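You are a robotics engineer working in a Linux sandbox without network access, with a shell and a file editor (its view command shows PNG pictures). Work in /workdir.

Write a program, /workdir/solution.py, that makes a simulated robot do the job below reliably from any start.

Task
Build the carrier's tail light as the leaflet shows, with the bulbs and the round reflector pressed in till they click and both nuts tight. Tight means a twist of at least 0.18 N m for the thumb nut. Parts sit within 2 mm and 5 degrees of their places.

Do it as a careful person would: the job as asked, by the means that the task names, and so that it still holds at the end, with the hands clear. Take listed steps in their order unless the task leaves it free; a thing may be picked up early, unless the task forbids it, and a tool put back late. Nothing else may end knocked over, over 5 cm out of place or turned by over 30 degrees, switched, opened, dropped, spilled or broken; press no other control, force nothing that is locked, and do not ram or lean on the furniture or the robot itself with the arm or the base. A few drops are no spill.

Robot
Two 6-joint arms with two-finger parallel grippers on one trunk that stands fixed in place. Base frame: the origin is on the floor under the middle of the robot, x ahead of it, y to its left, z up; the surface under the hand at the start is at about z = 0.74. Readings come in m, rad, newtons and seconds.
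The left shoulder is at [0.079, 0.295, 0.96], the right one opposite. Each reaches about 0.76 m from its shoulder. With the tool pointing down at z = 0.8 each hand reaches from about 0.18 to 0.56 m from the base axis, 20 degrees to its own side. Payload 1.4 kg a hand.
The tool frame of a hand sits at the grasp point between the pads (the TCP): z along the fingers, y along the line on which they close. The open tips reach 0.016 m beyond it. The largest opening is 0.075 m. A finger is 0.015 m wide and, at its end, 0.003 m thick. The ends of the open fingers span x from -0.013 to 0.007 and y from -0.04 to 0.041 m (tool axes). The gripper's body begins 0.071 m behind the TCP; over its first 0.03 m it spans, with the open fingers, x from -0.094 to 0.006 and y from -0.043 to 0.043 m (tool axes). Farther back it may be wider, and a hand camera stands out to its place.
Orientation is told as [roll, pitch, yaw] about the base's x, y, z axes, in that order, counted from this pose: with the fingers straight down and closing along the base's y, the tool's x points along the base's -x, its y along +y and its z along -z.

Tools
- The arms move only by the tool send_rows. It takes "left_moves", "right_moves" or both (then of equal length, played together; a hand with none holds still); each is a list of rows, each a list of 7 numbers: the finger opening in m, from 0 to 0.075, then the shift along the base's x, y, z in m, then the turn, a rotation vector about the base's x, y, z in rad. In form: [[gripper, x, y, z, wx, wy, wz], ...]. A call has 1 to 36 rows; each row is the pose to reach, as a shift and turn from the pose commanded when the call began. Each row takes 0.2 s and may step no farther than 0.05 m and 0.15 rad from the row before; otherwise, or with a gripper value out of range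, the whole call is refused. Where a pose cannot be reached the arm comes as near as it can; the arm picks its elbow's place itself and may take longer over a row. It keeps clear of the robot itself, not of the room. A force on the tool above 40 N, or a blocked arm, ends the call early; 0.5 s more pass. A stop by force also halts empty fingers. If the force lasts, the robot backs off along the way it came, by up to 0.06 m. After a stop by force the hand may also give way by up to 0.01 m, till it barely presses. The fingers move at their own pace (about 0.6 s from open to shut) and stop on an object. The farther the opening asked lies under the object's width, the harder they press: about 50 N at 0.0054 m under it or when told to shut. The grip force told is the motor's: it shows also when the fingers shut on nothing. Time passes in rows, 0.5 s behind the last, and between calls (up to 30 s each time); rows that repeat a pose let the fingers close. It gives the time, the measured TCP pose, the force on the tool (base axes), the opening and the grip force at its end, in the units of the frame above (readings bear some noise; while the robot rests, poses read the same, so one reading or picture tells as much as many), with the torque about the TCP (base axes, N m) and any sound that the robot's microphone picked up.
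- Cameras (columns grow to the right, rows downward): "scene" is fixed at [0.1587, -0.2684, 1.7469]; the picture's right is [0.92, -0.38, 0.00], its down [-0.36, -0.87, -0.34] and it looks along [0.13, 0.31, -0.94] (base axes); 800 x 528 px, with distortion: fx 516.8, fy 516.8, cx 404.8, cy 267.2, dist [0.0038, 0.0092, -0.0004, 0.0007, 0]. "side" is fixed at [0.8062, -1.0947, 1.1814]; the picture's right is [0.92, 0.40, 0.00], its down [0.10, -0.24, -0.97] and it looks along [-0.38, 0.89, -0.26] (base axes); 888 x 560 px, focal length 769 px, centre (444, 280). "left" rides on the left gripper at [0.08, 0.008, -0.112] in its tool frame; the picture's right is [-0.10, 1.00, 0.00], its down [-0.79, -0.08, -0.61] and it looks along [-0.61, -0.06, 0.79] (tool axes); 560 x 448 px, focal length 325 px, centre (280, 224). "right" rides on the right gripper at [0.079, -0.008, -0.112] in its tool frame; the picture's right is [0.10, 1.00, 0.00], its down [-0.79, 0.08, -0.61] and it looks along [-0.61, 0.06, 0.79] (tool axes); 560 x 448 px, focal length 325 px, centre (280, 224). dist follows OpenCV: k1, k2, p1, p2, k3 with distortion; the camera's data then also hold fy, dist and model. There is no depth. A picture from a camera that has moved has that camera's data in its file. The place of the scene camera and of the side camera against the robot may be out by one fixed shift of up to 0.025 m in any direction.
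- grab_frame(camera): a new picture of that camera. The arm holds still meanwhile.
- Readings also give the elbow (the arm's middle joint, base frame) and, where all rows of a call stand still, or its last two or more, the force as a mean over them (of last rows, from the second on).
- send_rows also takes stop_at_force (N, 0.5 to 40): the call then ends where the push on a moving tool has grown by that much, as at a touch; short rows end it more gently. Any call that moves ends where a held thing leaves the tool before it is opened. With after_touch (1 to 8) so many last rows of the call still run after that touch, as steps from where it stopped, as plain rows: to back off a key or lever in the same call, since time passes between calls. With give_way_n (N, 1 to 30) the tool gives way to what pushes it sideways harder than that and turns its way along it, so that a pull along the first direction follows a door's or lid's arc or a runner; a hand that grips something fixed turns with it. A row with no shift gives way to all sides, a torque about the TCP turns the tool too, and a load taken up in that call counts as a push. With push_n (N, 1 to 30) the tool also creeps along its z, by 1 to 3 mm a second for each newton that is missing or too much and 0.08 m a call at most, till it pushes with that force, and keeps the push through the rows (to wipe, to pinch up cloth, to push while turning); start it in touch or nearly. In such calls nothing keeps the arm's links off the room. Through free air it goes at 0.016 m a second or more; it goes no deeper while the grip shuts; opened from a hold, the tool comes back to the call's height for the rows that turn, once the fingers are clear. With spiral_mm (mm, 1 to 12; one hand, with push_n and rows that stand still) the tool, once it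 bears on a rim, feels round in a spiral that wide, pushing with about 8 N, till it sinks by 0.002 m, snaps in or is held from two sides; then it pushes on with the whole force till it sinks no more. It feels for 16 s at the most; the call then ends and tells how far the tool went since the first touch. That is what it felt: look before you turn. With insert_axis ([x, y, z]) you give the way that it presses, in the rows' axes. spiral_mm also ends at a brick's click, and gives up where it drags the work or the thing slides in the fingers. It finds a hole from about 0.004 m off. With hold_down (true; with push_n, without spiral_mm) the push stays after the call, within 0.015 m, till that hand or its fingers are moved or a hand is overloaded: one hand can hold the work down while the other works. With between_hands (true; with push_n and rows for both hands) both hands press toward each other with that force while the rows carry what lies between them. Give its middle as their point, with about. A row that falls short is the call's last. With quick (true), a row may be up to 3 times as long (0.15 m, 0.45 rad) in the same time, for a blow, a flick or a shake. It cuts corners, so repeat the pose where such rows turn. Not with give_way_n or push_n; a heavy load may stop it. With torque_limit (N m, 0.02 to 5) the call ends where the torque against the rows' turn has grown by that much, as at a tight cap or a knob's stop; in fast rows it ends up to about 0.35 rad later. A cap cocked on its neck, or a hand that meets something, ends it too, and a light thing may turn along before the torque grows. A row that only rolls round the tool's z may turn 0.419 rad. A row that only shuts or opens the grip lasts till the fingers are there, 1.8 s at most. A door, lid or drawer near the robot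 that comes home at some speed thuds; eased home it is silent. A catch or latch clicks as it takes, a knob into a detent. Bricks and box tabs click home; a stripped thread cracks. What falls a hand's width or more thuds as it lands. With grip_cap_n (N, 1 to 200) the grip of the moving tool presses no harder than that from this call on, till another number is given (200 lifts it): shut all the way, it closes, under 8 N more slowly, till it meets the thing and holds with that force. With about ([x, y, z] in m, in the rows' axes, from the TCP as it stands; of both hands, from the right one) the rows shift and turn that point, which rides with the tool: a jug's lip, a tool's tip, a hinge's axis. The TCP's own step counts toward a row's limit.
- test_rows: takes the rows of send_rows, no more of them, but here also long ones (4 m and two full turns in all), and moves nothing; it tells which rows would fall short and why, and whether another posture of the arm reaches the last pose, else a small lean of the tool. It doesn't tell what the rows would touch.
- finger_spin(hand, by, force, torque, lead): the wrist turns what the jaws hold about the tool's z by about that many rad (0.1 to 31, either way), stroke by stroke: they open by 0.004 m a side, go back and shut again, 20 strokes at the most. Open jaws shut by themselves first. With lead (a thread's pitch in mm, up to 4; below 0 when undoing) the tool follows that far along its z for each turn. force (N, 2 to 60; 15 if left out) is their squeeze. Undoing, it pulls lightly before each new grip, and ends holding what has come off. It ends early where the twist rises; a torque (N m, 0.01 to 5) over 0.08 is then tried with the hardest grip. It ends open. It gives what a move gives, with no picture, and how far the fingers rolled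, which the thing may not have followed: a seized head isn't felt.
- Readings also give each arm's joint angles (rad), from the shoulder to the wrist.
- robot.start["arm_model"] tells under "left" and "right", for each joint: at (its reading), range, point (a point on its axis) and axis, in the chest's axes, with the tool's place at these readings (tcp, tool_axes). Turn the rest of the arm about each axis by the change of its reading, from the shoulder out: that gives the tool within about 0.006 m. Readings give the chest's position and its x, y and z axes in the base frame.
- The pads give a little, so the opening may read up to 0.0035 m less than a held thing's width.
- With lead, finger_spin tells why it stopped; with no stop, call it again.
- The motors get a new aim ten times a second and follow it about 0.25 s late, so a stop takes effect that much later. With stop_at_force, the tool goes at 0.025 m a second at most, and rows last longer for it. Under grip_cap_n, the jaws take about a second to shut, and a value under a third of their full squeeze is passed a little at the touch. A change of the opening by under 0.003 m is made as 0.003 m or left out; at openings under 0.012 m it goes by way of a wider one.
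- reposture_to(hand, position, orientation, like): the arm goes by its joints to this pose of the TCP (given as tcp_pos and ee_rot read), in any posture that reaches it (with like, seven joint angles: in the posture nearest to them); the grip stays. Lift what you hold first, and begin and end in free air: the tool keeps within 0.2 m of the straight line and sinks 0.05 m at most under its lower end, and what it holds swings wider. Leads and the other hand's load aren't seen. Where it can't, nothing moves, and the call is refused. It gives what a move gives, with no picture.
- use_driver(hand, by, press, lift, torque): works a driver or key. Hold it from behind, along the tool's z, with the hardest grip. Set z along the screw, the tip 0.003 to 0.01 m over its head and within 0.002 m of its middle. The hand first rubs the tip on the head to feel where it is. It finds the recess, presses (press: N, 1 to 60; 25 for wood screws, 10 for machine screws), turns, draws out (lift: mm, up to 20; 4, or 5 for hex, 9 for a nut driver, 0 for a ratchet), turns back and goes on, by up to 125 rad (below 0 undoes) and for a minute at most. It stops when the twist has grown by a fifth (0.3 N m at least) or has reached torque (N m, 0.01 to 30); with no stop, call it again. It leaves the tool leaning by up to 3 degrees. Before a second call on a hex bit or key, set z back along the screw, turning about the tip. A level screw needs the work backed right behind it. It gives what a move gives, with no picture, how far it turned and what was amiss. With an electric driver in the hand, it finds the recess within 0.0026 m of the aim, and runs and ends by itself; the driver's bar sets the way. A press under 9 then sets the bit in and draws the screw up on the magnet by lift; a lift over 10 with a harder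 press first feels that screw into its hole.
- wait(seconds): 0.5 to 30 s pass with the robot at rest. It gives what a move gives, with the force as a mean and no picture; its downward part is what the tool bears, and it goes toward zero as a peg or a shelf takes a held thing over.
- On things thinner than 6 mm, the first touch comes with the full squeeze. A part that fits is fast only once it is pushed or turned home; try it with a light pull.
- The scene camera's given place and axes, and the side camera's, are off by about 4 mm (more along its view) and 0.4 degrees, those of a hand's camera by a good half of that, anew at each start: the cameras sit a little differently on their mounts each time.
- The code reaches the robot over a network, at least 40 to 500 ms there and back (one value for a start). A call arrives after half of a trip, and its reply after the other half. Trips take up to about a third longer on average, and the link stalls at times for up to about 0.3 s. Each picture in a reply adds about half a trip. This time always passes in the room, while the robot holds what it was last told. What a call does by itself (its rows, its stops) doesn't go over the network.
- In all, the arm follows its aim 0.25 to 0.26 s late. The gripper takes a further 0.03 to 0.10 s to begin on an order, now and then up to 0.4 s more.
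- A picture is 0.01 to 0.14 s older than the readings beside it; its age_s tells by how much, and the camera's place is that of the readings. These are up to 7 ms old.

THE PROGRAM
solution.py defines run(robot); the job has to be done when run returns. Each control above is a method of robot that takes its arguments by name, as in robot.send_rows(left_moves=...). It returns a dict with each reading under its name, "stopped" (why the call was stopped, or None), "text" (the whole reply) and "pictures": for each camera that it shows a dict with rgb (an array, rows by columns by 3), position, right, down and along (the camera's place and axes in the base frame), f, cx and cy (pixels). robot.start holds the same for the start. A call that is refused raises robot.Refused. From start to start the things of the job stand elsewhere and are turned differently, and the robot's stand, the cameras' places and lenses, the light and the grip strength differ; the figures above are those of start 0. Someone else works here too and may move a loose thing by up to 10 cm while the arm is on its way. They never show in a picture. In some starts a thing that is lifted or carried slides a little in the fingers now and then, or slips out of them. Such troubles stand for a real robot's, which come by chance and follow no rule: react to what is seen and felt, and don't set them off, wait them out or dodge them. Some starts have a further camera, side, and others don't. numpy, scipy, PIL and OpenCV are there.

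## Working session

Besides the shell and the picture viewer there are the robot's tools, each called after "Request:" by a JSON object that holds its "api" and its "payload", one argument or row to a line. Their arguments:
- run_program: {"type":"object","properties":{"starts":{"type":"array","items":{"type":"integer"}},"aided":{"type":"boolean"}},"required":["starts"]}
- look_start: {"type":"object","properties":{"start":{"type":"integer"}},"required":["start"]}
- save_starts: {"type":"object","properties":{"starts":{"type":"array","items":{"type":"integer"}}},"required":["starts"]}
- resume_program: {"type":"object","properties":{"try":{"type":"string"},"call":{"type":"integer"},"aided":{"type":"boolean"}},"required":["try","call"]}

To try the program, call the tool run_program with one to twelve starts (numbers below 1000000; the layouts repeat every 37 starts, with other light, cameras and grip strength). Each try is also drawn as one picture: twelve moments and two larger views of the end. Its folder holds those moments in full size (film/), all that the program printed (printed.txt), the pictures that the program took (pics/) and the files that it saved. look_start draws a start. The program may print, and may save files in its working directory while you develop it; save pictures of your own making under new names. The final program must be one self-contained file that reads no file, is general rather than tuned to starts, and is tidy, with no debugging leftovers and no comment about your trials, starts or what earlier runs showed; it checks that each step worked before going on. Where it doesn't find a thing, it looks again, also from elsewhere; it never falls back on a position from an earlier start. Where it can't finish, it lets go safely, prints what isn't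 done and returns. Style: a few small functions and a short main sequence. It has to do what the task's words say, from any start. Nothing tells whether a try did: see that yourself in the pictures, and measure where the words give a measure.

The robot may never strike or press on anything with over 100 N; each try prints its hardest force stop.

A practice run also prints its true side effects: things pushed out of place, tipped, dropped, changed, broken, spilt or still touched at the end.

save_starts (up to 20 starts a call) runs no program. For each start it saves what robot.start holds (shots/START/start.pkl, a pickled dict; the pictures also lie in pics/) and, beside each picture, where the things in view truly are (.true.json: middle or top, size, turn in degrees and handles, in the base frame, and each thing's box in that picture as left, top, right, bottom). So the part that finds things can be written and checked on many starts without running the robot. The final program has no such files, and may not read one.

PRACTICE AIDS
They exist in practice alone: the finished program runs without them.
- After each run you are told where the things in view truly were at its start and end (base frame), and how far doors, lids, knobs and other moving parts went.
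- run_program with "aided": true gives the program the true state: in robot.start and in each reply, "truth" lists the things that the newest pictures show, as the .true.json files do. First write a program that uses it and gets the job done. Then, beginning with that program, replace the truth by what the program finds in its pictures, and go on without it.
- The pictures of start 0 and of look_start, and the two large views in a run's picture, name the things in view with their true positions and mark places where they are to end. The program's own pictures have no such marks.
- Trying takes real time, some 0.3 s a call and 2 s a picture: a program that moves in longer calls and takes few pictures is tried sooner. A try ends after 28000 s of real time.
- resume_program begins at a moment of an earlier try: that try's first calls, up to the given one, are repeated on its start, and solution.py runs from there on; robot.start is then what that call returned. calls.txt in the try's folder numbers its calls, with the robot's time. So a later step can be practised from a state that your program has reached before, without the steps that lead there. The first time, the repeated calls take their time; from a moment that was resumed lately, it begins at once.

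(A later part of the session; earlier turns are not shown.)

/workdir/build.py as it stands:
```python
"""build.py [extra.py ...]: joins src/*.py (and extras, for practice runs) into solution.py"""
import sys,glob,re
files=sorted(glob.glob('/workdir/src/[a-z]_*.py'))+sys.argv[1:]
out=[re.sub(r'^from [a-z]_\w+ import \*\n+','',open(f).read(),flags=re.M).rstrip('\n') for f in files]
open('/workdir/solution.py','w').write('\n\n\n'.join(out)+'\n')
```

```bash
cd /workdir && cat src/e_arm.py src/f_bench.py
```

```text
from d_finding import *


# ------------------------------------------------------------------ one arm, calibrated as it goes

WIDE = 0.075
# How the true joint angles differ from their readings: joint, cause, expected size and its spread (mrad).
JOINT_ERRORS = [(1, 'zero', 3, 4), (2, 'zero', 1.5, 3), (3, 'zero', 0, 45), (4, 'zero', 0, 35), (5, 'zero', 0, 45),
                (1, 'load', 1.0, 0.3), (2, 'load', 1.4, 0.4), (3, 'load', 5.7, 1.5), (4, 'load', 0.6, 0.4),
                (3, 'slack', 2.3, 0.8), (4, 'slack', 2.8, 0.8), (3, 'angle', -0.8, 1), (4, 'angle', -2.3, 1),
                (0, 'way', -1.9, 0.5), (4, 'way', -1, 0.4), *((joint, 'here', 0, 1.2) for joint in range(6))]
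FIRST_DOUBT = np.diag(np.r_[18, 18, 6, 6, 8, 15, 2.5, 2.5, 3, 3, 3, 3, [error[3] for error in JOINT_ERRORS]] * MM) ** 2
JOINT_NOISE = np.array([0.9, 0.6, 0.6, 0.7, 0.7, 0.7]) * MM
FRICTION = np.array([3.0, 6.0, 6.0, 3.5, 2.5, 3.0]) * MM
GIVE = np.array([12.5, 13.5, 14, 105, 101, 100]) * MM  # rad for each N m on a joint


class Trouble(Exception):
    """A step did not go as meant."""


class Arm:
    """Knows where its tool truly is. Its unknowns (the place of its shoulder, its camera's mount,
    the errors of its joints) are learnt from each picture of the board by a Kalman filter."""

    def __init__(self, robot, name):
        self.robot, self.name, self.side = robot, name, SIDES[name]
        self.base = np.eye(4)
        self.reply, self.opening = robot.start, WIDE
        self.mount = inverse(self.reading()) @ camera_pose(robot.start['pictures'][name])
        self.errors = np.r_[0, 0, 0, 0, -20, 0, np.zeros(6), [error[2] for error in JOINT_ERRORS]] * MM
        self.doubt = FIRST_DOUBT
        self.q = self.aim = joints(self.reading(), self.side)
        self.way, self.sounds = np.zeros(6), []

    def read(self, what):
        return np.array(self.reply[f'{self.name}_{what}'])

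    def reading(self):
        roll, pitch, yaw = self.read('ee_rot')
        return shift(self.read('tcp_pos')) @ turn(Z, yaw) @ turn(Y, pitch) @ turn(X, roll) @ DOWN

    def _causes(self, q):
        """How much each of the joint errors turns each joint."""
        poses = links(q, self.side)
        places, axes = poses[:6, :3, 3], np.einsum('kij,kj->ki', poses[:6, :3, :3], JOINT_AXES)
        masses = [(1, 1.0, places[1:3].mean(0)), (2, 0.8, places[2:4].mean(0)), (3, 0.4, places[4]),
                  (5, 0.8, carry(poses[6], np.array([-0.044, 0, -0.11]))[0])]
        load = sum(dot(np.cross(at - places, -9.8 * kg * Z), axes) * (np.arange(6) <= link) for link, kg, at in masses)
        causes = dict(zero=np.ones(6), here=np.ones(6), load=load, slack=np.tanh(10 * load), angle=q, way=self.way)
        return np.array([np.eye(6)[joint] * causes[cause][joint] for joint, cause, _, _ in JOINT_ERRORS]).T

    def _stand(self):
        shoulder = shift(SHOULDER * [1, self.side, 1])
        return nudge(self.base @ shoulder, self.errors[:6]) @ inverse(shoulder)

    def _links(self):
        return self._stand() @ links(self.q + self._causes(self.q) @ self.errors[12:], self.side)

    def tool(self):
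        return self._links()[6]

    def predict(self, path):
        """Where the tool truly is at these joint readings."""
        error = self._causes(path[-1]) @ self.errors[12:]
        return self._stand() @ np.array([links(q + error, self.side)[6] for q in path])

    def camera(self):
        """The camera's pose in the tool's frame."""
        return nudge(self.mount, self.errors[6:12])

    def solve(self, tools):
        """The joint readings at which the tool has these poses; for many at once, to a degree or so."""
        true = joints(inverse(self._stand()) @ tools, self.side)
        q = true - self._causes(self.q) @ self.errors[12:]
        if q.ndim == 1:
            q = true - self._causes(q) @ self.errors[12:]
        q[..., 2] *= true[..., 2] > 0
        return q

    def look(self, solids, held=None):
        """A picture with its camera's true pose; view.located tells whether the board confirmed it."""
        poses = self._links()
        tool, prior = poses[6], poses[6] @ self.camera()
        view = View(self.robot.grab_frame(camera=self.name)['pictures'][self.name], prior)
        width = self.read('grip_width')
        for points in (finger_points(width, 1), finger_points(width, -1), BODY_POINTS + 10 * MM * Z):
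            view.blot(view.open, carry(tool, points), 5)
        past_hand = view.open.copy()
        if held:
            view.blot(view.open, held.at(tool @ held.pose).lines(view.eye)[0], 5)

        def spins(axes, about):
            return np.c_[np.cross(axes, view.eye - about), axes].T

        by_joint = spins(np.einsum('kij,kj->ki', poses[:6, :3, :3], JOINT_AXES), poses[:6, :3, 3])
        by_mount = np.kron(np.eye(2), tool[:3, :3])
        effect = np.c_[np.eye(6)[:, :3], spins(np.eye(3), poses[0, :3, 3]), by_mount, by_joint @ self._causes(self.q)]
        noise = (by_joint * JOINT_NOISE ** 2) @ by_joint.T + doubt_of(0.3, 0.05)
        for known in (self.doubt, self.doubt + 0.15 * FIRST_DOUBT):
            doubt = effect @ known @ effect.T + noise
            spread = locate_camera(view, doubt, solids)
            view.located = spread is not None
            if view.located:
                gain = known @ effect.T @ inverse(doubt)
                self.errors = self.errors + gain @ between(prior, view.pose)
                self.doubt = known - gain @ (doubt - spread) @ gain.T
                break
        view.open, view.tool = past_hand, view.pose @ inverse(self.camera())
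        return view

    def note(self, reply):
        """Takes in the readings after a call."""
        self.reply, before = reply, self.q
        self.sounds += [line for line in reply['text'].splitlines() if 'heard' in line]
        self.q = joints(self.reading(), self.side)
        self.way = np.clip(self.way + (self.q - before) / (3 * MM), -1, 1)
        kept = np.r_[np.ones(len(self.errors) - 6), np.full(6, np.exp(-abs(self.q - before).max() / 0.3))]
        self.errors, self.doubt = kept * self.errors, np.outer(kept, kept) * self.doubt + (1 - kept ** 2) * FIRST_DOUBT
        stretch = np.diff(ramp(np.array([before[2], self.q[2]]), 0.95, 0.3))
        outward = 5 * MM * stretch * np.array([np.cos(self.q[0]), np.sin(self.q[0])])
        self.doubt[:2, :2] += np.outer(outward, outward)  # the readings of a stretched arm are less true
        return reply

    def send(self, path, **options):
        """Aims the joints at each row of path in turn."""
        aims = [self.aim]
        for q in path:
            step = between(*(links(end, self.side)[6] for end in (aims[-1], q)))
            aims += [*np.linspace(aims[-1], q, int(max(norm(step[:3]) / 0.047, norm(step[3:]) / 0.14)) + 2)[1:]]
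        for first in range(0, len(aims) - 1, 36):
            now, *poses = (links(q, self.side)[6] for q in aims[first:first + 37])
            rows = [[self.opening, *map(float, between(now, pose))] for pose in poses]
            reply = self.note(self.robot.send_rows(**{f'{self.name}_moves': rows}, **options))
            self.aim = aims[first + len(rows)]
            if reply['stopped'] or 'out of reach' in reply['text']:
                self.aim = self.q
                raise Trouble(reply['stopped'] or 'a pose was out of reach')

    def follow(self, stops, pace=1.0, lead=0.0):
        """Takes the joints through the stops, aiming a little ahead of them against friction."""
        stops = np.array([self.q, *stops])
        dense = np.vstack([np.linspace(a, b, 12, endpoint=False) for a, b in zip(stops, stops[1:])] + [stops[-1]])
        tools = [links(q, self.side)[6] for q in dense]
        steps = np.array([between(a, b) for a, b in zip(tools, tools[1:])])
        sizes = [norm(steps[:, :3]) / 0.04, norm(steps[:, 3:]) / 0.125, abs(np.diff(dense, axis=0)).max(1) / 0.14]
        rows = np.r_[0, np.cumsum(np.max(sizes, 0) / pace + 1e-9)]
        marks = np.linspace(0, rows[-1], int(rows[-1]) + 2)
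        path = np.array([np.interp(marks, rows, joint) for joint in dense.T]).T
        ways = np.clip(self.way + np.diff(path, axis=0) * len(path) / (3 * MM), -1, 1)
        self.send(path[1:] + FRICTION * ways + lead)

    def fly(self, stops):
        """Follows the stops through free air and comes to rest, where the joints lie close to their aim."""
        self.follow(stops)
        for _ in range(4):
            before = self.q
            if abs(self.aim - before).max() > 0.025:
                self.note(self.robot.wait(seconds=0.5))
            if abs(self.q - before).max() < 0.004:
                break
        self.aim = self.q + np.clip(self.aim - self.q, -1.5 * FRICTION, 1.5 * FRICTION)

    def slide(self, step, pace=0.12):
        """Shifts the tool slowly in a straight line."""
        lead = np.clip(self.aim - self.q - FRICTION * self.way, -1.5 * FRICTION, 1.5 * FRICTION)
        self.follow([self.solve(shift(step * part) @ self.tool()) for part in (0.5, 1)], pace, lead)

    def _levers(self, points):
        """How points of the hand shift as each joint turns."""
        poses = self._links()
        axes = np.einsum('kij,kj->ki', poses[:6, :3, :3], JOINT_AXES)
        return np.cross(axes[:, None], carry(poses[6], points) - poses[:6, None, :3, 3])

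    def height(self, points, targets):
        return (carry(self.tool(), points) - targets)[:, 2].mean()

    def centre(self, points, targets):
        """Brings points of the hand right over their targets, by the wrist alone, which has the least friction."""
        for _ in range(6):
            miss = (targets - carry(self.tool(), points))[:, :2]
            if norm(miss).max() < 0.5 * MM + 0.03 * max(self.height(points, targets) - 6 * MM, 0):
                break
            step = np.r_[0, 0, 0, np.linalg.lstsq(self._levers(points)[3:, :, :2].reshape(3, -1).T, miss.ravel())[0]]
            slack = np.sign(step) * np.maximum(FRICTION - np.sign(step) * (self.aim - self.q), 0)
            self.send([self.aim + (abs(step) > MM) * (0.7 * slack + np.clip(0.9 * step, -0.04, 0.04))])

    def approach(self, points, targets):
        """Lowers points of the hand to their targets in short steps, centring them after each.
        Gives the height at which they stay over the targets."""
        stalls = 0
        for steps_left in range(10, -1, -1):
            self.centre(points, targets)
            height = self.height(points, targets)
            if height < 1.5 * MM or stalls > 1 or not steps_left:
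                return height
            self.slide(-(height - 0.5 * MM) / np.ceil(height / (12 * MM)) * Z)
            stalls += self.height(points, targets) > height - MM

    def press(self, tool, point, force):
        """Lets a point of the hand push down with this force, without drifting from that pose."""
        aim = self.solve(tool) - GIVE * self._levers(point)[:, 0, 2] * force
        self.send([*np.linspace(self.aim, aim, int(abs(aim - self.aim).max() / 0.025) + 2)[1:], aim])

    def relax(self):
        """Stops pushing on what the hand touches."""
        self.send([self.q + np.clip(self.aim - self.q, -FRICTION / 2, FRICTION / 2)])

    def grip(self, opening, **options):
        self.opening = float(np.clip(opening, 0, WIDE))
        self.send([self.aim] * 2, **options)
        return float(self.read('grip_width'))
from e_arm import *


# ------------------------------------------------------------------ the bench: what stands where, and moving about it

SURE = {'lens': 0.45, 'reflector': 0.45, 'nut': 0.27, 'bulb': 0.36, 'cup': 0.25, 'bezel': 0.4}


class Bench:
    def __init__(self, robot):
        self.robot = robot
        self.arms = [Arm(robot, name) for name in SIDES]
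        self.arm = self.held = self.grasp = None
        self.parts, self.room, self.snags = [], list(FURNITURE), []

    def start(self):
        """Clears the fixed camera's view and finds the board and the leaflet in it."""
        for arm in self.arms:
            arm.fly([self.home(arm)])
        scene = self.robot.grab_frame(camera='scene')['pictures']['scene']
        base = find_board(scene)
        for arm in self.arms:
            arm.base = base
        view = View(scene, base @ camera_pose(scene))
        locate_camera(view, doubt_of(5, 0.5), FIXTURE_SOLIDS)
        leaflet = find_flat('leaflet', [view], np.arange(0.12, 0.34, 0.004), np.arange(-0.16, 0.16, 0.004), 0.746,
                            np.arange(-24, 25, 1.5))
        self.room += [leaflet.solid(), [*base[:2, 3], 0.175, 0.42, np.arctan2(*base[1::-1, 0]), 0, 0.875, 0]]
        self.parts = [Part('bezel', shift(BEZEL_REST))]

    def home(self, arm):
        return joints(shift([0.26, 0.47 * arm.side, 0.99]) @ turn(Z, 0.5 * arm.side) @ DOWN, arm.side)

    def solids(self, without=None):
        return np.array([*FIXTURE_SOLIDS, *(part.solid() for part in self.parts if part is not without)])

    def clearance(self, tools, balls, without=None):
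        """For each tool pose, the least distance (up to 25 mm) from the balls that ride with it to anything else."""
        points = carry(tools, balls[:, :3])
        gaps = np.full(points.shape[:-1], 0.025, np.float32)
        x, y, z = np.moveaxis(points, -1, 0).astype(np.float32, order='C')
        radii = np.broadcast_to(balls[:, 3].astype(np.float32), x.shape)
        for solid in np.array([*self.room, *self.solids(without)], np.float32):
            reach, top = norm(solid[2:4]) + solid[5] + 0.025, solid[6] + solid[2] * solid[7] + 0.025
            near = (z - radii < top) & (np.maximum(abs(x - solid[0]), abs(y - solid[1])) - radii < reach)
            gaps[near] = np.minimum(gaps[near], distance(points[near], solid[None])[:, 0] - radii[near])
        return gaps.min(-1)

    def holding(self):
        """The held part where it now is."""
        return self.held.at(self.arm.tool() @ self.held.pose)

    def balls(self, arm):
        return np.vstack([hand_balls(max(arm.opening, arm.read('grip_width')))] + [part.balls() for part in [self.held] if part])

    def use(self, arm):
        """Makes this the arm at work, once the other is out of its way."""
        if self.arm not in (arm, None):
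            self.travel(self.arm.predict([self.home(self.arm)])[0])
        self.arm = arm

    def travel(self, goal):
        """Takes the tool to goal through free air, over whatever is in the way."""
        arm, balls = self.arm, self.balls(self.arm)
        here, options = arm.tool(), []
        need = min(22 * MM, self.clearance(np.array([here, goal]), balls).min() - MM)

        def raised(tool, height):
            inward = unit((carry(arm.base, SHOULDER * [1, arm.side, 1])[0] - tool[:3, 3]) * [1, 1, 0])
            rise = max(height - tool[2, 3], 0)
            tools = shift(rise * (Z + np.outer([0, 0.3, 0.6, 1, 1.5], inward))) @ tool
            usable = (joint_room(arm.solve(tools)) > 0) & (self.clearance(tools, balls) >= need)
            return [tools[usable.argmax()]] if rise and usable.any() else []

        for height in (0, 0.84, 0.87, 0.91, 0.96, 1.02):
            stops = [arm.solve(tool) for tool in (*raised(here, height), *raised(goal, height), goal)]
            path = np.vstack([np.linspace(a, b, 14) for a, b in zip([arm.q, *stops], stops)])
            options.append((self.clearance(arm.predict(path), balls).min(), stops))
            if options[-1][0] >= need:
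                break
        arm.fly(max(options, key=lambda option: option[0])[1])

    def look(self):
        return self.arm.look(self.solids(), self.held)

    def look_at(self, point, away, arms=None, unlike=()):
        """A view of the point from about that far, as steep as an arm can get it, and not from where
        the views in unlike were taken."""
        leans = itertools.product(np.arange(-180, 180, 15), (-30, -15, 0, 15, 30, 45), (-20, 0, 20))
        attitudes = np.array([turn(Z, a * DEG) @ turn(Y, -b * DEG) @ turn(X, c * DEG) @ DOWN for a, b, c in leans])
        options = []
        for arm, extra in itertools.product(arms or self.arms, (0, 0.04)):
            aim = carry(arm.camera(), (away + extra) * Z - 0.75 * (away + extra - 0.2) * Y)[0]
            tools = shift(point) @ attitudes @ shift(-aim)
            q, sight = arm.solve(tools), unit((tools @ arm.camera())[:, :3, 3] - point)
            cost = angle(sight, Z) + 0.2 * abs(q - arm.q).max(1) + 0.1 * abs(q[:, 5]) + 0.25 * (arm is not self.arm)
            for view in unlike:
                cost += 3 * np.maximum(0.55 - angle(sight, unit(view.eye - point)), 0)
            usable = np.flatnonzero((joint_room(q) > 0.06) & (q[:, 2] > 0.4))
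            usable = usable[self.clearance(tools[usable], hand_balls(WIDE)) > 20 * MM]
            options += [(cost[k] + 8 * extra, arm, tools[k]) for k in usable]
        if not options:
            return None
        _, arm, tool = min(options, key=lambda option: option[0])
        self.use(arm)
        self.travel(tool)
        if arm.opening < WIDE:
            arm.grip(WIDE)
        return self.look()

    def survey(self, aside=0.0):
        """Views of the whole bench, each place in two or more."""
        views = []
        for arm in self.arms:
            places = [(-0.06, 0.1), (-0.18, 0.1), (-0.18, 0.31), (-0.06, 0.33), (0.06, 0.31), (0.18, 0.29),
                      (0.18, 0.1), (0.06, 0.1), (-0.06, 0.1)]
            views += [self.look_at(np.array([x + aside, (y - aside) * arm.side, BOARD]), 0.33, [arm]) for x, y in places][1:]
        return [view for view in views if view and view.located]

    def places(self):
        """Where on the board and the table round it a loose part may lie."""
        places = grid(np.arange(-0.25, 0.32, 0.003), np.arange(-0.44, 0.44, 0.003), 0)
        places[:, 2] = ground(places)
        for solid in np.array([*self.room, *self.solids()])[:, None]:
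            places = places[distance(places + 0.012 * Z, solid)[:, 0] > MM]
        return places

    def examine(self, part):
        """Whether two close views show the part about there. If so, its pose is put right."""
        views = []
        for point in part.marks[[0, -1]] + part.middle - part.pose[:3, 3]:
            views += filter(None, [self.look_at(point, 0.2, views and [self.arm], views)])
        score, seen = identify(part, views, self.solids(part))
        if score > SURE[part.kind]:
            part.pose = seen.pose
        return score > SURE[part.kind]

    def missing(self, kind, colour):
        return KIT[kind, colour][0] - sum((part.kind, part.colour) == (kind, colour) for part in self.parts)

    def take_stock(self, views, places):
        """Adds to the known parts those missing ones that the views show, after a closer look where in doubt."""
        for sort in filter(lambda sort: self.missing(*sort), KIT):
            for score, part in search(*sort, places, views, self.parts, 3 * self.missing(*sort) + 4):
                if self.missing(*sort) and (score > SURE[part.kind] + 0.1 or self.examine(part)) and apart(part, self.parts):
                    self.parts.append(part)

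    def find_missing(self, near=None):
        """Looks for the parts whose places aren't known: round a place, if one is given, and then all over."""
        if near is not None:
            views = [self.look_at(np.r_[near[:2], BOARD] + 0.06 * aside, 0.3) for aside in (X, Y, -X, -Y)]
            places = self.places()
            self.take_stock(list(filter(None, views)), places[norm((places - near)[:, :2]) < 0.15])
        for aside in (0, 0.035):
            if any(self.missing(*sort) for sort in KIT):
                self.take_stock(self.survey(aside), self.places())
```

```bash
cd /workdir && cat src/g_planning.py src/h_skills.py
```

```text
from f_bench import *


# ------------------------------------------------------------------ choosing how to hold a part, and with which arm

# Where the fingers take each kind: the height along its axis and its width there.
WAISTS = {'cup': (18.5, 36.6), 'bulb': (27.5, 18.6), 'lens': (38, 45.4), 'nut': (14.5, 24.4), 'reflector': (13.5, 40),
          'bezel': (5, 58)}
# The tilts (degrees) at which a part falls back upright when let go, and those at which it stays lying.
SET_DOWN = {'cup': ((0, 7.5, 15), (72,)), 'bulb': ((0, 5, 10), (90,)), 'lens': ((0, 7.5, 15), (93,)),
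            'nut': ((0, 7.5, 15), (90,)), 'reflector': ((0,), (25,)), 'bezel': ((0,), ())}
# How far over its seat a part is clear of all that it goes over or into, where it meets the close fit,
# and where it rests until it is pressed or screwed home (mm).
ENTRIES = {'cup': (12, 11.4, 0), 'bulb': (22, 11.4, 1), 'lens': (29, 6, 0), 'bezel': (46, 45, 0), 'nut': (12, 12, 6),
           'reflector': (12, 8, 1)}
HOVER, GAP = 30 * MM, 2.5 * MM


@dataclass
class Holds:
    """The ways to hold one kind of part: its pose in the hand, the width between the fingers, the hand's
    lean against its axis, and a cost for being less firm."""
    poses: np.ndarray
    widths: np.ndarray
    leans: np.ndarray
    costs: np.ndarray


@lru_cache
def holds(kind):
    waist, width = np.array(WAISTS[kind]) * MM
    grips = [(shift(-waist * Z), width, np.arange(-180, 180, 5) * DEG, 0)]
    if kind == 'bezel':
        grips = [(turn(Z, np.pi / 2) @ shift([0, along, -waist]), width, np.arange(-30, 31, 5) * DEG, 15 * abs(along))
                 for along in np.arange(-3, 4) * 0.028]
        grips += [(shift([0, web, -waist]), 11 * MM, np.arange(-45, 46, 5) * DEG, 1 + 15 * abs(web))
                  for web in (SOCKETS[1:] + SOCKETS[:-1]) / 2]
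    if kind == 'bulb':
        length = SHAPES[kind].height
        grips += [(turn(X, np.pi / 2) @ shift(-length / 2 * Z), length, np.arange(-180, 180, 10) * DEG, 1)]
    rows = [(shift([-MM, 0, depth]) @ DOWN @ turn(Y, lean) @ grip, width, lean, cost + 60 * (depth - 7 * MM))
            for grip, width, leans, cost in grips for lean in leans for depth in np.array([12.5, 10, 7.5]) * MM]
    return Holds(*map(np.array, zip(*rows)))


def stances(poses, hold, spins):
    """The poses of the tool at so many spins round the part, with the part so in the hand."""
    return poses[..., None, :, :] @ turn(Z, np.arange(spins) * 2 * np.pi / spins) @ inverse(hold)[..., None, :, :]


def room_at(bench, tools, width, part):
    """The room that the hand has at these poses, when it is just open."""
    balls = hand_balls(width + 2 * GAP)
    balls[:, 3] += 0.03 * norm(balls[:, :3] - 16 * MM * Z)
    return bench.clearance(tools, balls, part)


def hover_height(goal):
    return (ENTRIES[goal.kind][0] * goal.seated + 14) * MM


def efforts(bench, part, tools, widths, rise=HOVER):
    """How awkward each of the tool poses is for each arm; infinite where it can't be had."""
    costs, downward = np.full((2, *tools.shape[:-2]), np.inf), tools[..., 2, 2] < -0.45
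    for side, arm in enumerate(bench.arms):
        q, above = arm.solve(tools[downward]), arm.solve(shift(rise * Z) @ tools[downward])
        slack, bend = np.minimum(joint_room(q), joint_room(above)), np.minimum(q[:, 2], above[:, 2])
        cost = 0.5 * ramp(slack, 0.15, 0.02) + 1.5 * ramp(bend, 0.9, 0.2) ** 2 + 0.05 * abs(q[:, 5]) + 0.2 * q[:, 4] ** 2
        cost += 3 * ramp(slack, 0.07, 0) + 3 * ramp(bend, 0.6, 0.14)
        costs[side, downward] = np.where((slack > 0) & (bend > 0.14), cost, np.inf)
    for width in set(widths):
        usable = np.isfinite(costs).any(0) & (widths == width)[:, None]
        room = room_at(bench, tools[usable], width, part)
        costs[:, usable] += np.where(room > -2 * MM, ramp(room, 8 * MM, 0) ** 2 + 8 * ramp(room, 1.5 * MM, -2 * MM) ** 2, np.inf)
    for snag in bench.snags:
        costs += 3 * (norm(tools[..., :3, 3] - snag[:3, 3]) < 0.05) * ramp(dot(tools[..., :3, 0], snag[:3, 0]), 0.8, 0.95)
    return costs


def spins_of(part):
    return 2 if part.kind == 'bezel' else 36


def free_spots(bench, part, count=5):
    """Roomy, level places on the board, well apart."""
    long, spots = part.kind == 'bezel', []
    places = grid(np.arange(-0.16, 0.115, 0.01), np.arange(-0.3, 0.301, 0.01), BOARD)
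    places = places[abs(places[:, 1]) < BOARD_Y - 0.19 * long]
    spine = places[:, None] + np.outer(np.linspace(-0.16, 0.16, 9) if long else 0, Y) + 0.5 * MM * Z
    room = distance(spine, np.array([*bench.room[1:], *bench.solids(part)[1:]])).min((1, 2))
    need = Bezel.width / 2 if long else max(part.shape.radius, 0.018)
    merit = np.where(room > need + 6 * MM, np.minimum(room, 0.06) - 0.03 * norm(places[:, :2]), 0)
    while len(spots) < count and merit.max() > 0:
        spots.append(places[merit.argmax()])
        merit[norm(places - spots[-1]) < 0.09] = 0
    return spots


def lay_downs(part, spot):
    """The poses in which the part may be let go at the spot, by tilt and heading."""
    headings = [0] if part.kind == 'bezel' else np.arange(0, 360, 20) * DEG
    return np.array([[resting(part.kind, spot, tilt * DEG, heading).pose for heading in headings]
                     for tilt in sum(SET_DOWN[part.kind], ())])


def stopovers(bench, part):
    """Where the part may be set down to be taken anew. For each way of lying there: the poses that lead
    to it, the cost of putting it in each with each arm and hold, and that of taking it again."""
    ways, righting = holds(part.kind), SET_DOWN[part.kind][0]
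    for spot in free_spots(bench, part):
        poses = lay_downs(part, spot)
        costs = efforts(bench, part, stances(poses[:, :, None], ways.poses, 2), ways.widths).min(-1)
        upright = costs[:, :len(righting)] + np.array(righting)[:, None, None] / 12
        yield np.concatenate(poses[:len(righting)]), np.concatenate(upright.swapaxes(0, 1), 1), costs[:, 0].min(1)
        for k, heading in itertools.product(range(len(righting), len(poses)), range(poses.shape[1])):
            yield poses[k, [heading]], costs[:, k, [heading]], costs[:, k, heading]


@dataclass
class Plan:
    cost: float
    arm: Arm
    hold: np.ndarray
    width: float
    tool: np.ndarray
    goal: Part


def picking(bench, part):
    """For each arm and hold, the cost of taking the part and the best pose of the tool for it."""
    ways = holds(part.kind)
    tools = stances(part.pose, ways.poses, spins_of(part))
    costs = efforts(bench, part, tools, ways.widths)
    return costs.min(-1) + ways.costs, tools[np.arange(len(tools)), costs.argmin(-1)]


def seating(bench, part, seat):
    """For each arm and hold, the cost of putting the part into the seat."""
    ways = holds(part.kind)
    costs = efforts(bench, part, stances(seat.pose, ways.poses, spins_of(part)), ways.widths, hover_height(seat)).min(-1)
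    square = ways.leans ** 2 * {'nut': 20, 'bulb': 6}.get(part.kind, 3)
    return costs + square + 2 * seat.mishaps + np.where(ways.widths == ways.widths[0], 0, np.inf)


def plan(bench, part, seats):
    """How to take the part to one of the seats or, if that is awkward, to a place from where it goes
    better. With no seats: how to take it out of the way."""
    ways, (taking, tools) = holds(part.kind), picking(bench, part)
    onward, goals = np.full(taking.shape, np.inf), np.full(taking.shape, part)
    for seat in seats:
        costs = seating(bench, part, seat)
        goals[costs < onward], onward = seat, np.minimum(costs, onward)
    stops = list(stopovers(bench, part)) if (taking + onward).min() > 2.5 else []
    for poses, putting, retaking in stops * 3:
        by_stop = putting.min(1) + 1.5 + (retaking + ways.costs + (onward if seats else 0)).min()
        for side, k in np.argwhere(by_stop < onward):
            onward[side, k], goals[side, k] = by_stop[side, k], part.at(poses[putting[side, :, k].argmin()])
    side, k = np.unravel_index((taking + onward).argmin(), onward.shape)
    return Plan((taking + onward)[side, k], bench.arms[side], ways.poses[k], ways.widths[k], tools[side, k], goals[side, k])
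from g_planning import *


# ------------------------------------------------------------------ taking, setting down and seating a part

GRIPS = {'cup': 45, 'bulb': 40, 'lens': 25, 'nut': 40, 'reflector': 40, 'bezel': 200}
PADS, TIPS = 12 * MM * Z, 16 * MM * Z
NUT_OPENING, ENOUGH_TWIST = 32.5 * MM, 0.28


def opening_at(bench, tool, width, part=None):
    return min(width + 2 * GAP + np.clip(room_at(bench, tool[None], width, part)[0], -1.5 * MM, 9 * MM), WIDE)


def in_hand(bench, mm, degrees):
    """Looks where the held part sits between the fingers, in whose plane it may have shifted and turned."""
    view = bench.look()
    axes = np.kron(np.eye(2), view.tool[:3, :3])
    doubt = axes @ doubt_of(np.array([mm, 0.5, mm]), np.array([0.6, degrees, 1])) @ axes.T
    seen = fit_part(bench.held.at(view.tool @ bench.held.pose), [view], doubt, bench.solids())
    bench.held.pose = inverse(view.tool) @ seen.pose
    return view


def take(bench, part, way):
    arm = way.arm
    bench.use(arm)
    arm.opening = opening = opening_at(bench, way.tool, way.width, part)
    bench.travel(shift(HOVER * Z) @ way.tool)
    view, solids = bench.look(), bench.solids(part)
    seen = fit_part(part, [view], doubt_of(np.array([1.5, 1.5, 0.3]), 0.7), solids)
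    if likeness(seen, [view], solids=solids)[0] < 0.4 * SURE[part.kind]:
        raise Trouble(f'the {part.kind} is not where it was')
    if arm.approach(PADS, carry(way.tool, PADS) + seen.middle - part.middle) > 4 * MM:
        raise Trouble(f'the fingers met something over the {part.kind}')
    if abs(arm.grip(0, grip_cap_n=GRIPS[part.kind]) - way.width + MM) > 4 * MM:
        arm.grip(opening)
        raise Trouble(f'the fingers missed the {part.kind}')
    bench.parts.remove(part)
    bench.held, bench.grasp = seen.at(inverse(arm.tool()) @ seen.pose), way
    bench.held.pose[1, 3] -= carry(bench.held.pose @ inverse(part.pose) @ way.tool, PADS)[0, 1]
    arm.slide(HOVER * Z, 0.3)
    in_hand(bench, 1, 2)


def carrying(bench, poses, rise):
    """The poses of the tool that put the held part in each of these poses, and how awkward they are."""
    arm, tools = bench.arm, stances(poses, bench.held.pose, spins_of(bench.held))
    costs = efforts(bench, bench.held, tools, np.full(len(poses), bench.grasp.width), rise)[bench.arms.index(arm)]
    if not np.isfinite(costs).any():
        raise Trouble(f'the {bench.held.kind} sits wrong in the hand')
    return tools, costs + 0.1 * abs(arm.solve(tools) - arm.q).max(-1)


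def hover(bench, goal):
    """Carries the held part to just over the goal, set as it is to lie there. Gives the places for its marks."""
    for _ in range(3):
        tools, costs = carrying(bench, goal.pose[None], hover_height(goal))
        bench.travel(shift(hover_height(goal) * Z) @ tools[0, costs.argmin()])
        in_hand(bench, 1, 2)
        if angle(bench.holding().axis, goal.axis) < 2.5 * DEG:
            break
    return goal.marks[norm(goal.marks - bench.holding().marks[0]).argsort()]


def let_go(bench):
    bench.arm.relax()
    bench.parts.append(bench.holding())
    bench.held = None
    bench.arm.grip(opening_at(bench, bench.arm.tool(), bench.grasp.width, bench.parts[-1]))
    bench.arm.slide(HOVER * Z, 0.3)


def touch_down(bench, places):
    """Lowers the held part straight on until it rests; gives how far over its place that is."""
    arm, marks = bench.arm, bench.held.marks
    height = arm.height(marks, places)
    for _ in range(12):
        arm.slide(-np.clip(height + 3 * MM, 2 * MM, 10 * MM) * Z)
        before, height = height, arm.height(marks, places)
        if not 1.5 * MM < height < before - MM:
            break
    return height


def set_down(bench, goal):
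    places = hover(bench, goal)
    bench.arm.approach(bench.held.marks, places + 4 * MM * Z)
    if touch_down(bench, places) > 10 * MM and bench.held.mishaps < 3:
        raise Trouble(f'the {goal.kind} met something on its way down')
    let_go(bench)


def put_aside(bench):
    """Sets the held part down wherever that goes best, or else back where it was taken from."""
    poses = np.reshape([lay_downs(bench.held, spot)[:, ::2] for spot in free_spots(bench, bench.held)], (-1, 4, 4))
    try:
        costs = carrying(bench, poses, HOVER)[1].min(1) + 1 - poses[:, 2, 2]
        set_down(bench, bench.held.at(poses[costs.argmin()]))
    except Trouble:
        if bench.held:
            bench.travel(shift(HOVER * Z) @ bench.grasp.tool)
            touch_down(bench, carry(bench.grasp.tool, bench.held.marks))
            let_go(bench)


def insert(bench, seat):
    """Lowers the held part into its seat, aiming a little aside if it catches on the rim."""
    arm, places, (_, mouth, rest) = bench.arm, hover(bench, seat), np.outer(ENTRIES[seat.kind], MM * Z)
    for aside in (0 * X, X, Y, -X, -Y):
        if arm.approach(bench.held.marks, places + mouth + 4 * MM * Z) > 8 * MM:
            break
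        in_hand(bench, 0.3, 0.5)
        for _ in range(3):
            arm.centre(bench.held.marks, places + mouth + 1.2 * MM * aside)
            arm.slide(-5 * MM * Z)
            if arm.height(bench.held.marks, places + mouth) < -3.5 * MM:
                if touch_down(bench, places + rest) < 5 * MM:
                    return let_go(bench)
                break
        arm.slide((7 * MM - arm.height(bench.held.marks, places + mouth)) * Z)
    seat.mishaps += 1
    raise Trouble(f'the {seat.kind} does not go into its seat')


# ------------------------------------------------------------------ making a seated part fast

def clicked(bench):
    """Whether one more click has been heard than the parts made fast so far account for."""
    clicks = sum('snap' in sound for arm in bench.arms for sound in arm.sounds)
    return clicks > sum(part.seated and part.kind in ('bulb', 'reflector') for part in bench.parts)


def press_home(bench, part):
    """Presses on the part with the shut fingertips until it clicks."""
    top, leans = carry(part.pose, part.shape.height * Z), np.arange(-20, 21, 5) * DEG
    tools = stances(shift(top[0]), shift(TIPS) @ DOWN @ turn(Y, leans), 36)
    costs = efforts(bench, part, tools, 0 * leans) + 6 * leans[:, None] ** 2
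    side, *best = np.unravel_index(costs.argmin(), costs.shape)
    arm, tool = bench.arms[side], tools[tuple(best)]
    bench.use(arm)
    arm.opening = 0.0
    bench.travel(shift(15 * MM * Z) @ tool)
    bench.look()
    arm.approach(TIPS, top + 4 * MM * Z)
    tool = shift((top - carry(arm.tool(), TIPS))[0]) @ arm.tool()
    for force in (4, 10, 16, 22, 28, 34):
        arm.press(tool, TIPS, force)
        if clicked(bench) or arm.height(TIPS, top) < -9 * MM:
            break
    empty = arm.height(TIPS, top) < -9 * MM
    arm.press(tool, TIPS, 0)
    arm.slide(HOVER * Z, 0.3)
    if not clicked(bench):
        if empty:
            bench.parts.remove(part)
        raise Trouble(f'the {part.kind} did not click')


def stroke_of(bench, nut, seat):
    """The arm that can turn the nut farthest in one go, and the poses of its tool on the way, clockwise."""
    tools = stances(seat.pose, shift([-MM, 0, 10 * MM]) @ DOWN @ shift(-16 * MM * Z), 72)[::-1]
    costs = efforts(bench, nut, tools[:, None], np.full(72, NUT_OPENING - 2 * GAP), 15 * MM)[..., 0]
    runs = [(arm, list(run)) for arm, cost in zip(bench.arms, costs)
            for usable, run in itertools.groupby(np.arange(144) % 72, lambda k: cost[k] < 2) if usable]
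    arm, run = max(runs, key=lambda option: len(option[1]), default=(None, []))
    if len(run) < 6:
        raise Trouble('there is no room to turn the nut')
    return arm, tools[run]


def tighten(arm, tools):
    """Turns slowly with the hardest grip. Gives the twist that was held over two steps."""
    arm.grip(0, grip_cap_n=200)
    lead, twists = arm.aim - arm.solve(tools[0]), [0, 0]
    for tool in tools[1:14]:
        arm.send([arm.solve(tool) + lead])
        twists.append(arm.read('ft_torque')[2])
        if min(twists[-2:]) > 1.2 * ENOUGH_TWIST:
            break
    arm.grip(NUT_OPENING)
    return np.minimum(twists[1:], twists[:-1]).max()


def screw_down(bench, nut, seat):
    """Runs the nut down with a light grip, which slips when it is home, and then tightens it."""
    arm, tools = stroke_of(bench, nut, seat)
    bench.use(arm)
    arm.opening = NUT_OPENING
    bench.travel(shift(HOVER * Z) @ tools[0])
    bench.look()
    arm.approach(PADS, carry(tools[0], PADS))
    turns = max(nut.pose[2, 3] - seat.pose[2, 3], 0) / THREAD_PITCH + 1.5
    for _ in range(int(turns * 72 / (len(tools) - 1))):
        arm.grip(0, grip_cap_n=12)
        arm.follow([arm.solve(tool) for tool in tools[1:]])
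        arm.grip(NUT_OPENING)
        arm.fly([arm.solve(tool) for tool in tools[::-1]])
    arm.approach(PADS, carry(tools[0], PADS))
    twist = tighten(arm, tools)
    arm.slide(HOVER * Z, 0.3)
    if not bench.examine(nut) or nut.pose[2, 3] > seat.pose[2, 3] + 3 * MM or twist < ENOUGH_TWIST:
        raise Trouble('the nut is not tight yet')
    print(f'nut tightened with {twist:.2f} N m')
```

```bash
cd /workdir && cat src/i_job.py dev/x.py dev/log.py; cat sm.sh
```

```text
from h_skills import *


# ------------------------------------------------------------------ the job

def leaflet_steps():
    """The seats that each step of the leaflet fills."""
    def seats(kind, colours, z, ys=SOCKETS, x=0):
        return [Part(kind, shift([x, y, z]), colour, seated=True) for y, colour in zip(ys, colours)]

    return [seats('cup', ['chrome'] * 5, 0.769), seats('bulb', ['white'] * 5, 0.769),
            seats('lens', ['orange', 'red', 'red', 'white', 'red'], 0.763), seats('bezel', [''], 0.766, [0]),
            seats('nut', ['brass'] * 2, 0.775, STUDS), seats('reflector', ['red'], 0.756, [0], TAB_X)]


def seats_for(part, seats):
    return [seat for seat in seats if (seat.kind, seat.colour) == (part.kind, part.colour)]


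def sits_in(part, seat):
    """Whether the part is in the seat, though it may not be pressed or screwed home yet."""
    misses = part.marks[:, None] - seat.marks + part.shape.height * (part.axis - Z)
    return (norm(misses[..., :2]).min(1).max() < (1.7 if part.kind == 'cup' else 3) * MM and angle(part.axis, Z) < 8 * DEG
            and misses[..., 2].max() < (ENTRIES[part.kind][2] + 3.5) * MM)


def next_part(bench, seats):
    """The part to go on with: one that has just reached a seat, or else the easiest to take."""
    def loose():
        return [part for part in bench.parts if not part.seated and seats_for(part, seats)]

    def effort(part):
        if any(norm(part.middle - seat.middle) < 0.015 for seat in seats):
            return -1
        return min(picking(bench, part)[0].min(), 10) + 3 * (1 - part.axis[2]) + 4 * part.mishaps

    if not loose():
        bench.find_missing()
    if not loose():
        bench.parts.append(replace(max(seats, key=lambda seat: seat.mishaps), seated=False))
    return min(loose(), key=effort)


def move_on(bench, part, seats):
    """Brings the part to a seat or nearer to one; where others hem it in, one of those is moved first."""
    way = plan(bench, part, seats_for(part, seats))
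    others = [other for other in bench.parts if other is not part and not other.seated and other.kind != 'bezel']
    for other in sorted(others, key=lambda other: norm(other.middle - part.middle))[:3]:
        if way.cost > 14 and norm(other.middle - part.middle) < 0.12 and bench.examine(other):
            way, part = min((way, part), (plan(bench, other, []), other), key=lambda option: option[0].cost)
    if np.isinf(way.cost):
        raise Trouble(f'the {part.kind} is out of reach')
    take(bench, part, way)
    (insert if way.goal.seated else set_down)(bench, way.goal)


def advance(bench, part, seats):
    """Looks how the part lies and does what it needs next."""
    if not bench.examine(part):
        bench.parts.remove(part)
        return bench.find_missing(part.middle)
    seat = next((seat for seat in seats_for(part, seats) if sits_in(part, seat)), None)
    if not seat:
        return move_on(bench, part, seats)
    if part.kind == 'nut':
        screw_down(bench, part, seat)
    elif part.kind in ('bulb', 'reflector') and not clicked(bench):
        press_home(bench, part)
    part.pose, part.seated = seat.pose, True
    seats.remove(seat)


def free_hand(bench):
    """After a mishap: puts down what the hand still holds, or looks for what it has lost, and lifts it clear."""
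    arm, lost = bench.arm, None
    if bench.held and arm.grip(0) < bench.grasp.width / 2:
        lost, bench.held = bench.holding(), None
    elif not bench.held and not arm.opening and arm.read('grip_width') > 5 * MM:
        arm.grip(arm.read('grip_width') + 2 * GAP)
    if bench.clearance(arm.tool()[None], bench.balls(arm))[0] < 12 * MM:
        arm.slide(HOVER * Z, 0.3)
    if bench.held:
        in_hand(bench, 2, 3)
        put_aside(bench)
    if lost:
        bench.find_missing(lost.middle)


def fill(bench, seats):
    """Does one step of the leaflet, and strikes each seat off the list when it is done."""
    mishaps, upset = 0, False
    for _ in range(14 * len(seats) + 6):
        part = None
        try:
            if upset:
                free_hand(bench)
            part, upset = next_part(bench, seats), False
            advance(bench, part, seats)
        except (Trouble, bench.robot.Refused) as trouble:
            print(f'trying again: {trouble}')
            mishaps, upset = mishaps + 1, True
            bench.snags = [*bench.snags, bench.arm.tool()][-4:] if part and part.mishaps else []
            for item in filter(None, (part, bench.held)):
                item.mishaps += 1
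        if not seats or mishaps > 12:
            break
    bench.snags = []


def withdraw(bench):
    """Leaves nothing in the hands, and the hands clear of the work."""
    try:
        free_hand(bench)
    except (Trouble, bench.robot.Refused):
        if bench.held:
            touch_down(bench, bench.holding().marks * [1, 1, 0] + BOARD * Z)
            let_go(bench)
    bench.use(None)


def run(robot):
    bench, steps = Bench(robot), leaflet_steps()
    try:
        bench.start()
        bench.find_missing()
        for seats in steps:
            fill(bench, seats)
            if seats:
                break
        withdraw(bench)
    except (Trouble, robot.Refused) as trouble:
        print(f'stopping: {trouble}')
    undone = [seat.kind for seats in steps for seat in seats]
    print('not done: ' + ', '.join(undone) if undone else 'the tail light is built')
import builtins
def print(*a, **k):
    builtins.print(*a, **k)
    if 'file' not in k: tr('PRINT', *a)
def after(b, part):
    v = b.look(); q = fit_part(part, [v], doubt_of(1, 2), b.solids(part)); tr('   after', ps(q), 'belief %.2f' % belief(q, [v], b.solids(part))[0], true_near(b, part.middle, part.kind))
def off_truth(w):
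    d = min([norm(np.array(t['centre']) - ORIGIN[0] - w.middle) for t in TRUTH[0] or [] if t['name'].endswith(w.kind)] or [0])
    return 'OFF %.1f' % (1e3 * d) if d > 2.7 * MM else ''
_in_hand = in_hand
def in_hand(b, *a):
    old = b.held.middle; v = _in_hand(b, *a); w = b.held.at(v.tool @ b.held.pose)
    tr('   in hand', ps(b.held), 'moved', mm(b.held.middle - old), 'belief %.2f' % likeness(w, [v], solids=b.solids())[0][0], off_truth(w), 'mid', mm(w.middle), 'tilt %.0f' % (angle(w.axis, Z) / DEG), true_near(b, w.middle, w.kind)); return v
_approach = Arm.approach
def approach_logged(self, p, t):
    r = _approach(self, p, t); tr('   approached', mm(t[0]), 'miss', *map(mm, carry(self.tool(), p) - t)); return r
Arm.approach = approach_logged
_touch_down = touch_down
def touch_down(b, t):
    before = b.holding().marks - t; r = _touch_down(b, t); tr('   touched down from', *map(mm, before), 'miss', *map(mm, b.holding().marks - t), 'BLOCKED' if r > 3 * MM else ''); return r
_plan = plan
def plan(b, p, s):
    w = _plan(b, p, s); tr('PLAN', ps(p), p.colour, '->', ps(w.goal), w.arm.name, 'cost %.1f lean %.0f width %.0f' % (w.cost, np.arctan2(w.hold[0, 2], -w.hold[2, 2]) / DEG, 1e3 * w.width), 'tool z', w.tool[:3, 2].round(2).tolist()); return w
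_identify = identify; LAST = [None]
def identify(*a, **k):
    LAST[0] = _identify(*a, **k); return LAST[0]
_examine = Bench.examine
def examine_logged(b, part):
    old = part.middle; r = _examine(b, part); s, p = LAST[0]
    tr('   examined' if r else '   EXAMINE FAILED', p.kind, p.colour, mm(p.middle), 'tilt %.0f' % (angle(p.axis, Z) / DEG), 'belief %.2f' % s, 'moved %.1f' % (1e3 * norm(p.middle - old)), true_near(b, old, part.kind)); return r
Bench.examine = examine_logged
_likeness = likeness
def likeness(*a, **k):
    r = _likeness(*a, **k)
    if sys._getframe(1).f_code.co_name == 'take': tr('   hover belief %s %.2f' % (a[0].kind, r[0][0]), mm(a[0].middle))
    return r
_find_missing = Bench.find_missing
def find_missing_logged(b, near=None):
    old = list(b.parts); tr('FIND', near is not None and mm(near)); _find_missing(b, near)
    tr('FOUND', *['%s%s' % (p.kind, mm(p.middle)) for p in b.parts if p not in old][:3], 'missing', [s for s in KIT if b.missing(*s)])
Bench.find_missing = find_missing_logged
_next_part = next_part
def next_part(b, seats):
    checkpoint(b, seats[0].kind + str(len(seats)))
    if time.time() - T0 > LIMIT: raise TimeUp
    return _next_part(b, seats)
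class TimeUp(Exception): pass
T0, LIMIT = time.time(), 3300
_insert = insert
def insert(b, seat):
    n = CALLS[0]; _insert(b, seat); tr('   inserted', seat.kind, 'calls', CALLS[0] - n)
_slide = Arm.slide
def slide_logged(self, step, *a):
    _slide(self, step, *a); f = sys._getframe(1)
    if f.f_code.co_name == 'insert': l = f.f_locals; tr('   step', mm(step[2:]), 'to mouth', *map(mm, l['bench'].holding().marks - l['places'] - l['mouth']))
Arm.slide = slide_logged
_tighten = tighten
def tighten(*a):
    r = _tighten(*a); tr('   TWIST %.2f' % r); return r
_init = Bench.__init__
def init_logged(b, robot):
    _init(b, robot); robot.bench = b
Bench.__init__ = init_logged
_run = run
def run(robot):
    robot = Counted(robot)
    ORIGIN[0] = next((np.array(t['centre']) * [1, 1, 0] - [.097, 0, 0] for t in robot.start.get('truth', []) if t['name'] == 'lens bezel'), np.zeros(3))
    try: _run(robot)
    except TimeUp: print('time up')
    import resource; tr('END calls', CALLS[0], 'cpu %.0f real %.0f' % (time.process_time(), time.time() - T0), 'MB', resource.getrusage(0).ru_maxrss // 1024)
def resume(robot, path, kinds=None):
    b = open_bench(robot, path); steps = leaflet_steps()
    for seats in steps:
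        seats[:] = [s for s in seats if not any(p.seated and p.kind == s.kind and norm(p.middle - s.middle) < .01 for p in b.parts)]
        if seats and (not kinds or seats[0].kind in kinds): fill(b, seats)
        if seats: break
    withdraw(b); tr('END', [s.kind for seats in steps for s in seats])
import os, pickle, re, time, traceback, sys
np.set_printoptions(precision=1, suppress=True, linewidth=200)
os.makedirs('views', exist_ok=True); os.makedirs('ck', exist_ok=True)
TRACE = open('trace.txt', 'w', buffering=1)
CALLS = [0]; TRUTH = [None]; ORIGIN = [None]; LAGS = open('lags.txt', 'w', buffering=1)
def tr(*a): print(*a, file=TRACE)
def mm(v): return '[' + ' '.join('%.1f' % (1e3 * x) for x in v) + ']'
def ps(p): return '%s%s ax(%.1f %.1f)' % (p.kind, mm(p.pose[:3, 3]), *np.arcsin(p.axis[:2]) / DEG)
class Counted:
    def __init__(s, robot): s.r, s.start, s.Refused, s.bench = robot, robot.start, robot.Refused, None
    def __getattr__(s, name):
        def call(**kw):
            reply = getattr(s.r, name)(**kw); CALLS[0] += 1
            if reply.get('truth'): TRUTH[0] = reply['truth']
            if name != 'grab_frame' and 'clock' in reply:
                h = kw.get('hand') or ('left' if 'left_moves' in kw else 'right' if 'right_moves' in kw else s.bench.arm.name if s.bench and s.bench.arm else 'right')
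                rows = kw.get(h + '_moves', [])
                opts = {k: (v if isinstance(v, (str, bool)) else np.round(v, 2).tolist()) for k, v in kw.items() if not k.endswith('_moves')}
                extra = [l for l in reply['text'].split('\n') if not re.match(r'(clock|left_|right_|chest|truth|\w+ joints allow)', l)]
                tr(' #%d %.0fs %s %s n%d %s %s tcp%s F%s T%.2f w%.1f/%.0f' % (CALLS[0], reply['clock'], name[:6], h[0], len(rows), mm(rows[-1][1:4]) if rows else '', opts or '', mm(reply[h + '_tcp_pos']), np.array(reply[h + '_contact_force']), reply[h + '_ft_torque'][2], 1e3 * reply[h + '_grip_width'], reply[h + '_gripper_force']), re.sub(r'the force on the tool changed by as much as was asked; the commanded pose now lies[^|]*', 'TOUCH ', ' | '.join(extra))[:400])
            return reply
        return call
_look = Arm.look
def look_logged(self, solids, held=None):
    prior = self.tool() @ self.camera()
    v = _look(self, solids, held)
    v.number = CALLS[0]
    pickle.dump(dict(png=cv2.imencode('.jpg', v.rgb, [1, 97])[1], open=cv2.imencode('.png', v.open)[1], f=v.f, centre=v.centre, pose=v.pose, tool=v.tool, located=v.located, arm=self.name, q=self.q, errors=self.errors, width=float(self.read('grip_width')), held=held and (held.kind, held.pose), prior=prior, clock=self.reply['clock'], truth=TRUTH[0], solids=solids,
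        parts=[(p.kind, p.pose, p.colour, p.seated) for p in self.robot.bench.parts]), open('views/%d.pkl' % v.number, 'wb'))
    tr(' #%d look %s' % (v.number, self.name[0]), 'ok' if v.located else 'UNLOCATED', 'tool', mm(v.tool[:3, 3]), 'corr', mm((v.tool - prior @ inverse(self.camera()))[:3, 3]), 'n', len(getattr(v, 'found', ())), '%.2f' % np.sum(getattr(v, 'found', 0)) / max(1, len(getattr(v, 'found', ()))))
    return v
Arm.look = look_logged
class Keep(pickle.Pickler):
    def persistent_id(s, o): return 'robot' if isinstance(o, Counted) else None
def checkpoint(bench, label='', **extra):
    Keep(open('ck/%d.pkl' % CALLS[0], 'wb')).dump((CALLS[0], plain(bench), dict(extra, origin=ORIGIN[0]))); tr('CHECKPOINT', CALLS[0], label, 'cpu %.0f' % time.process_time())
def plain(b):
    P = lambda p: p and (p.kind, p.pose, p.colour, p.seated, p.mishaps)
    arms = [{k: v for k, v in vars(a).items() if k != 'robot'} for a in b.arms]
    for a in arms: a['reply'] = {k: v for k, v in a['reply'].items() if k != 'pictures'}
    return dict(arms=arms, arm=b.arm and b.arms.index(b.arm), held=P(b.held), parts=[P(p) for p in b.parts], room=b.room, grasp=b.grasp and (b.grasp.width, b.grasp.tool))
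def open_bench(robot, resume=None):
    robot = Counted(robot)
    if not resume:
        ORIGIN[0] = next((np.array(t['centre']) * [1, 1, 0] - [.097, 0, 0] for t in robot.start.get('truth', []) if t['name'] == 'lens bezel'), np.zeros(3))
        robot.bench = Bench(robot); return robot.bench
    CALLS[0], d, extra = pickle.load(open(resume, 'rb'))
    b = robot.bench = Bench.__new__(Bench); b.robot = robot; b.arms = []
    for a in d['arms']:
        arm = Arm.__new__(Arm); vars(arm).update(a, robot=robot); b.arms.append(arm); arm.aim = a.get('aim', a['q'] + a.get('lag', 0))
    b.arm = None if d['arm'] is None else b.arms[d['arm']]
    b.held = d['held'] and Part(*d['held']); b.parts = [Part(*p) for p in d['parts']]; b.room = d['room']; b.grasp = d.get('grasp') and Plan(0, b.arm, None, *d['grasp'], None); b.snags = []; b.extra = extra; ORIGIN[0] = extra.get('origin', np.array([.373, .02, 0]))
    return b
def true_near(b, point, kind=''):
    o = ORIGIN[0]
    T = [dict(t, at=np.array(t['centre']) - o) for t in TRUTH[0] or []]
    return ['%s%s t%d z%s' % (t['name'].split()[-1], mm(t['at']), t['tilt'], t['foot_top_z']) for t in T if norm(t['at'] - point) < .035 and t['name'].endswith(kind)]
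_send = Arm.send
def send_logged(self, path, **o):
    q0, a0 = self.q, self.aim; r = _send(self, path, **o)
    print(CALLS[0], self.side, len(path), sys._getframe(1).f_code.co_name, sys._getframe(2).f_code.co_name, *np.r_[q0, a0, self.aim, self.q].round(5), file=LAGS); return r
Arm.send = send_logged
#!/bin/bash
# sm.sh NNN: the notable events of each try of a batch
for d in /workdir/runs/$1_*; do echo "== $(basename $d) $(grep '^END' $d/trace.txt)"; grep -n 'PRINT\|FAILED\|BLOCKED\|OFF \|^FIND \[\|missing \[(\|heard: [^s]\|stopped\|out of reach' $d/trace.txt | grep -v 'nut tightened' | cut -c1-${2:-170} | head -${3:-14}; done
```

```bash
cd /workdir && (time ./py tmp/r1.py 0 13) 2>&1 | tail -50; ./py build.py dev/log.py dev/x.py
```

```text
0 32s  |cup 0:l0(0.0) 0:l0(0.0) 0:l0(0.0) 22:l-25(0.6) |bul 0:r0(0.0) 0:r0(1.0) 88:r105(6.5)>90 89:r-60(4.1)>10 0:l0(1.0) 89:r-90(6.8)>90 89:r-55(4.1)>5 0:l0(1.0) |len 0:l0(0.1) 0:l0(0.1) 0:r0(0.1) 12:l0(0.1) 13:r0(0.1) |bez 0:l-10(1.0) |nut 0:r0(0.2)[r23] 0:r0(1.9)>0 0:l0(0.2)[l25] |ref 0:r0(0.3)
13 44s  |cup 0:l0(0.0) 0:l-5(0.1) 0:l10(0.4) 0:l-45(2.1) 73:l-35(1.3) |bul 87:l50(4.0)>5 0:l0(1.0) 88:r90(5.5)>90 86:r40(3.7)>0 0:r0(1.1) 89:r-55(3.4)>0 0:l0(1.0) 89:r-105(6.1)>90 89:r-55(3.6)>0 0:l0(1.1) 88:r-125(7.2)>90 89:r-55(3.7)>0 0:l0(1.2) |len 0:r0(0.1) 0:l-10(0.1) 0:l0(0.1) 0:l0(0.1) 0:l-15(0.4) |bez 0:l25(2.3) |nut 0:r0(0.4)[r22] 61:r-90(4.4)>90 89:r-50(2.4)>0 0:l0(0.2)[l26] |ref 0:r5(0.3)

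real	1m17.014s
user	1m13.397s
sys	0m2.784s
```

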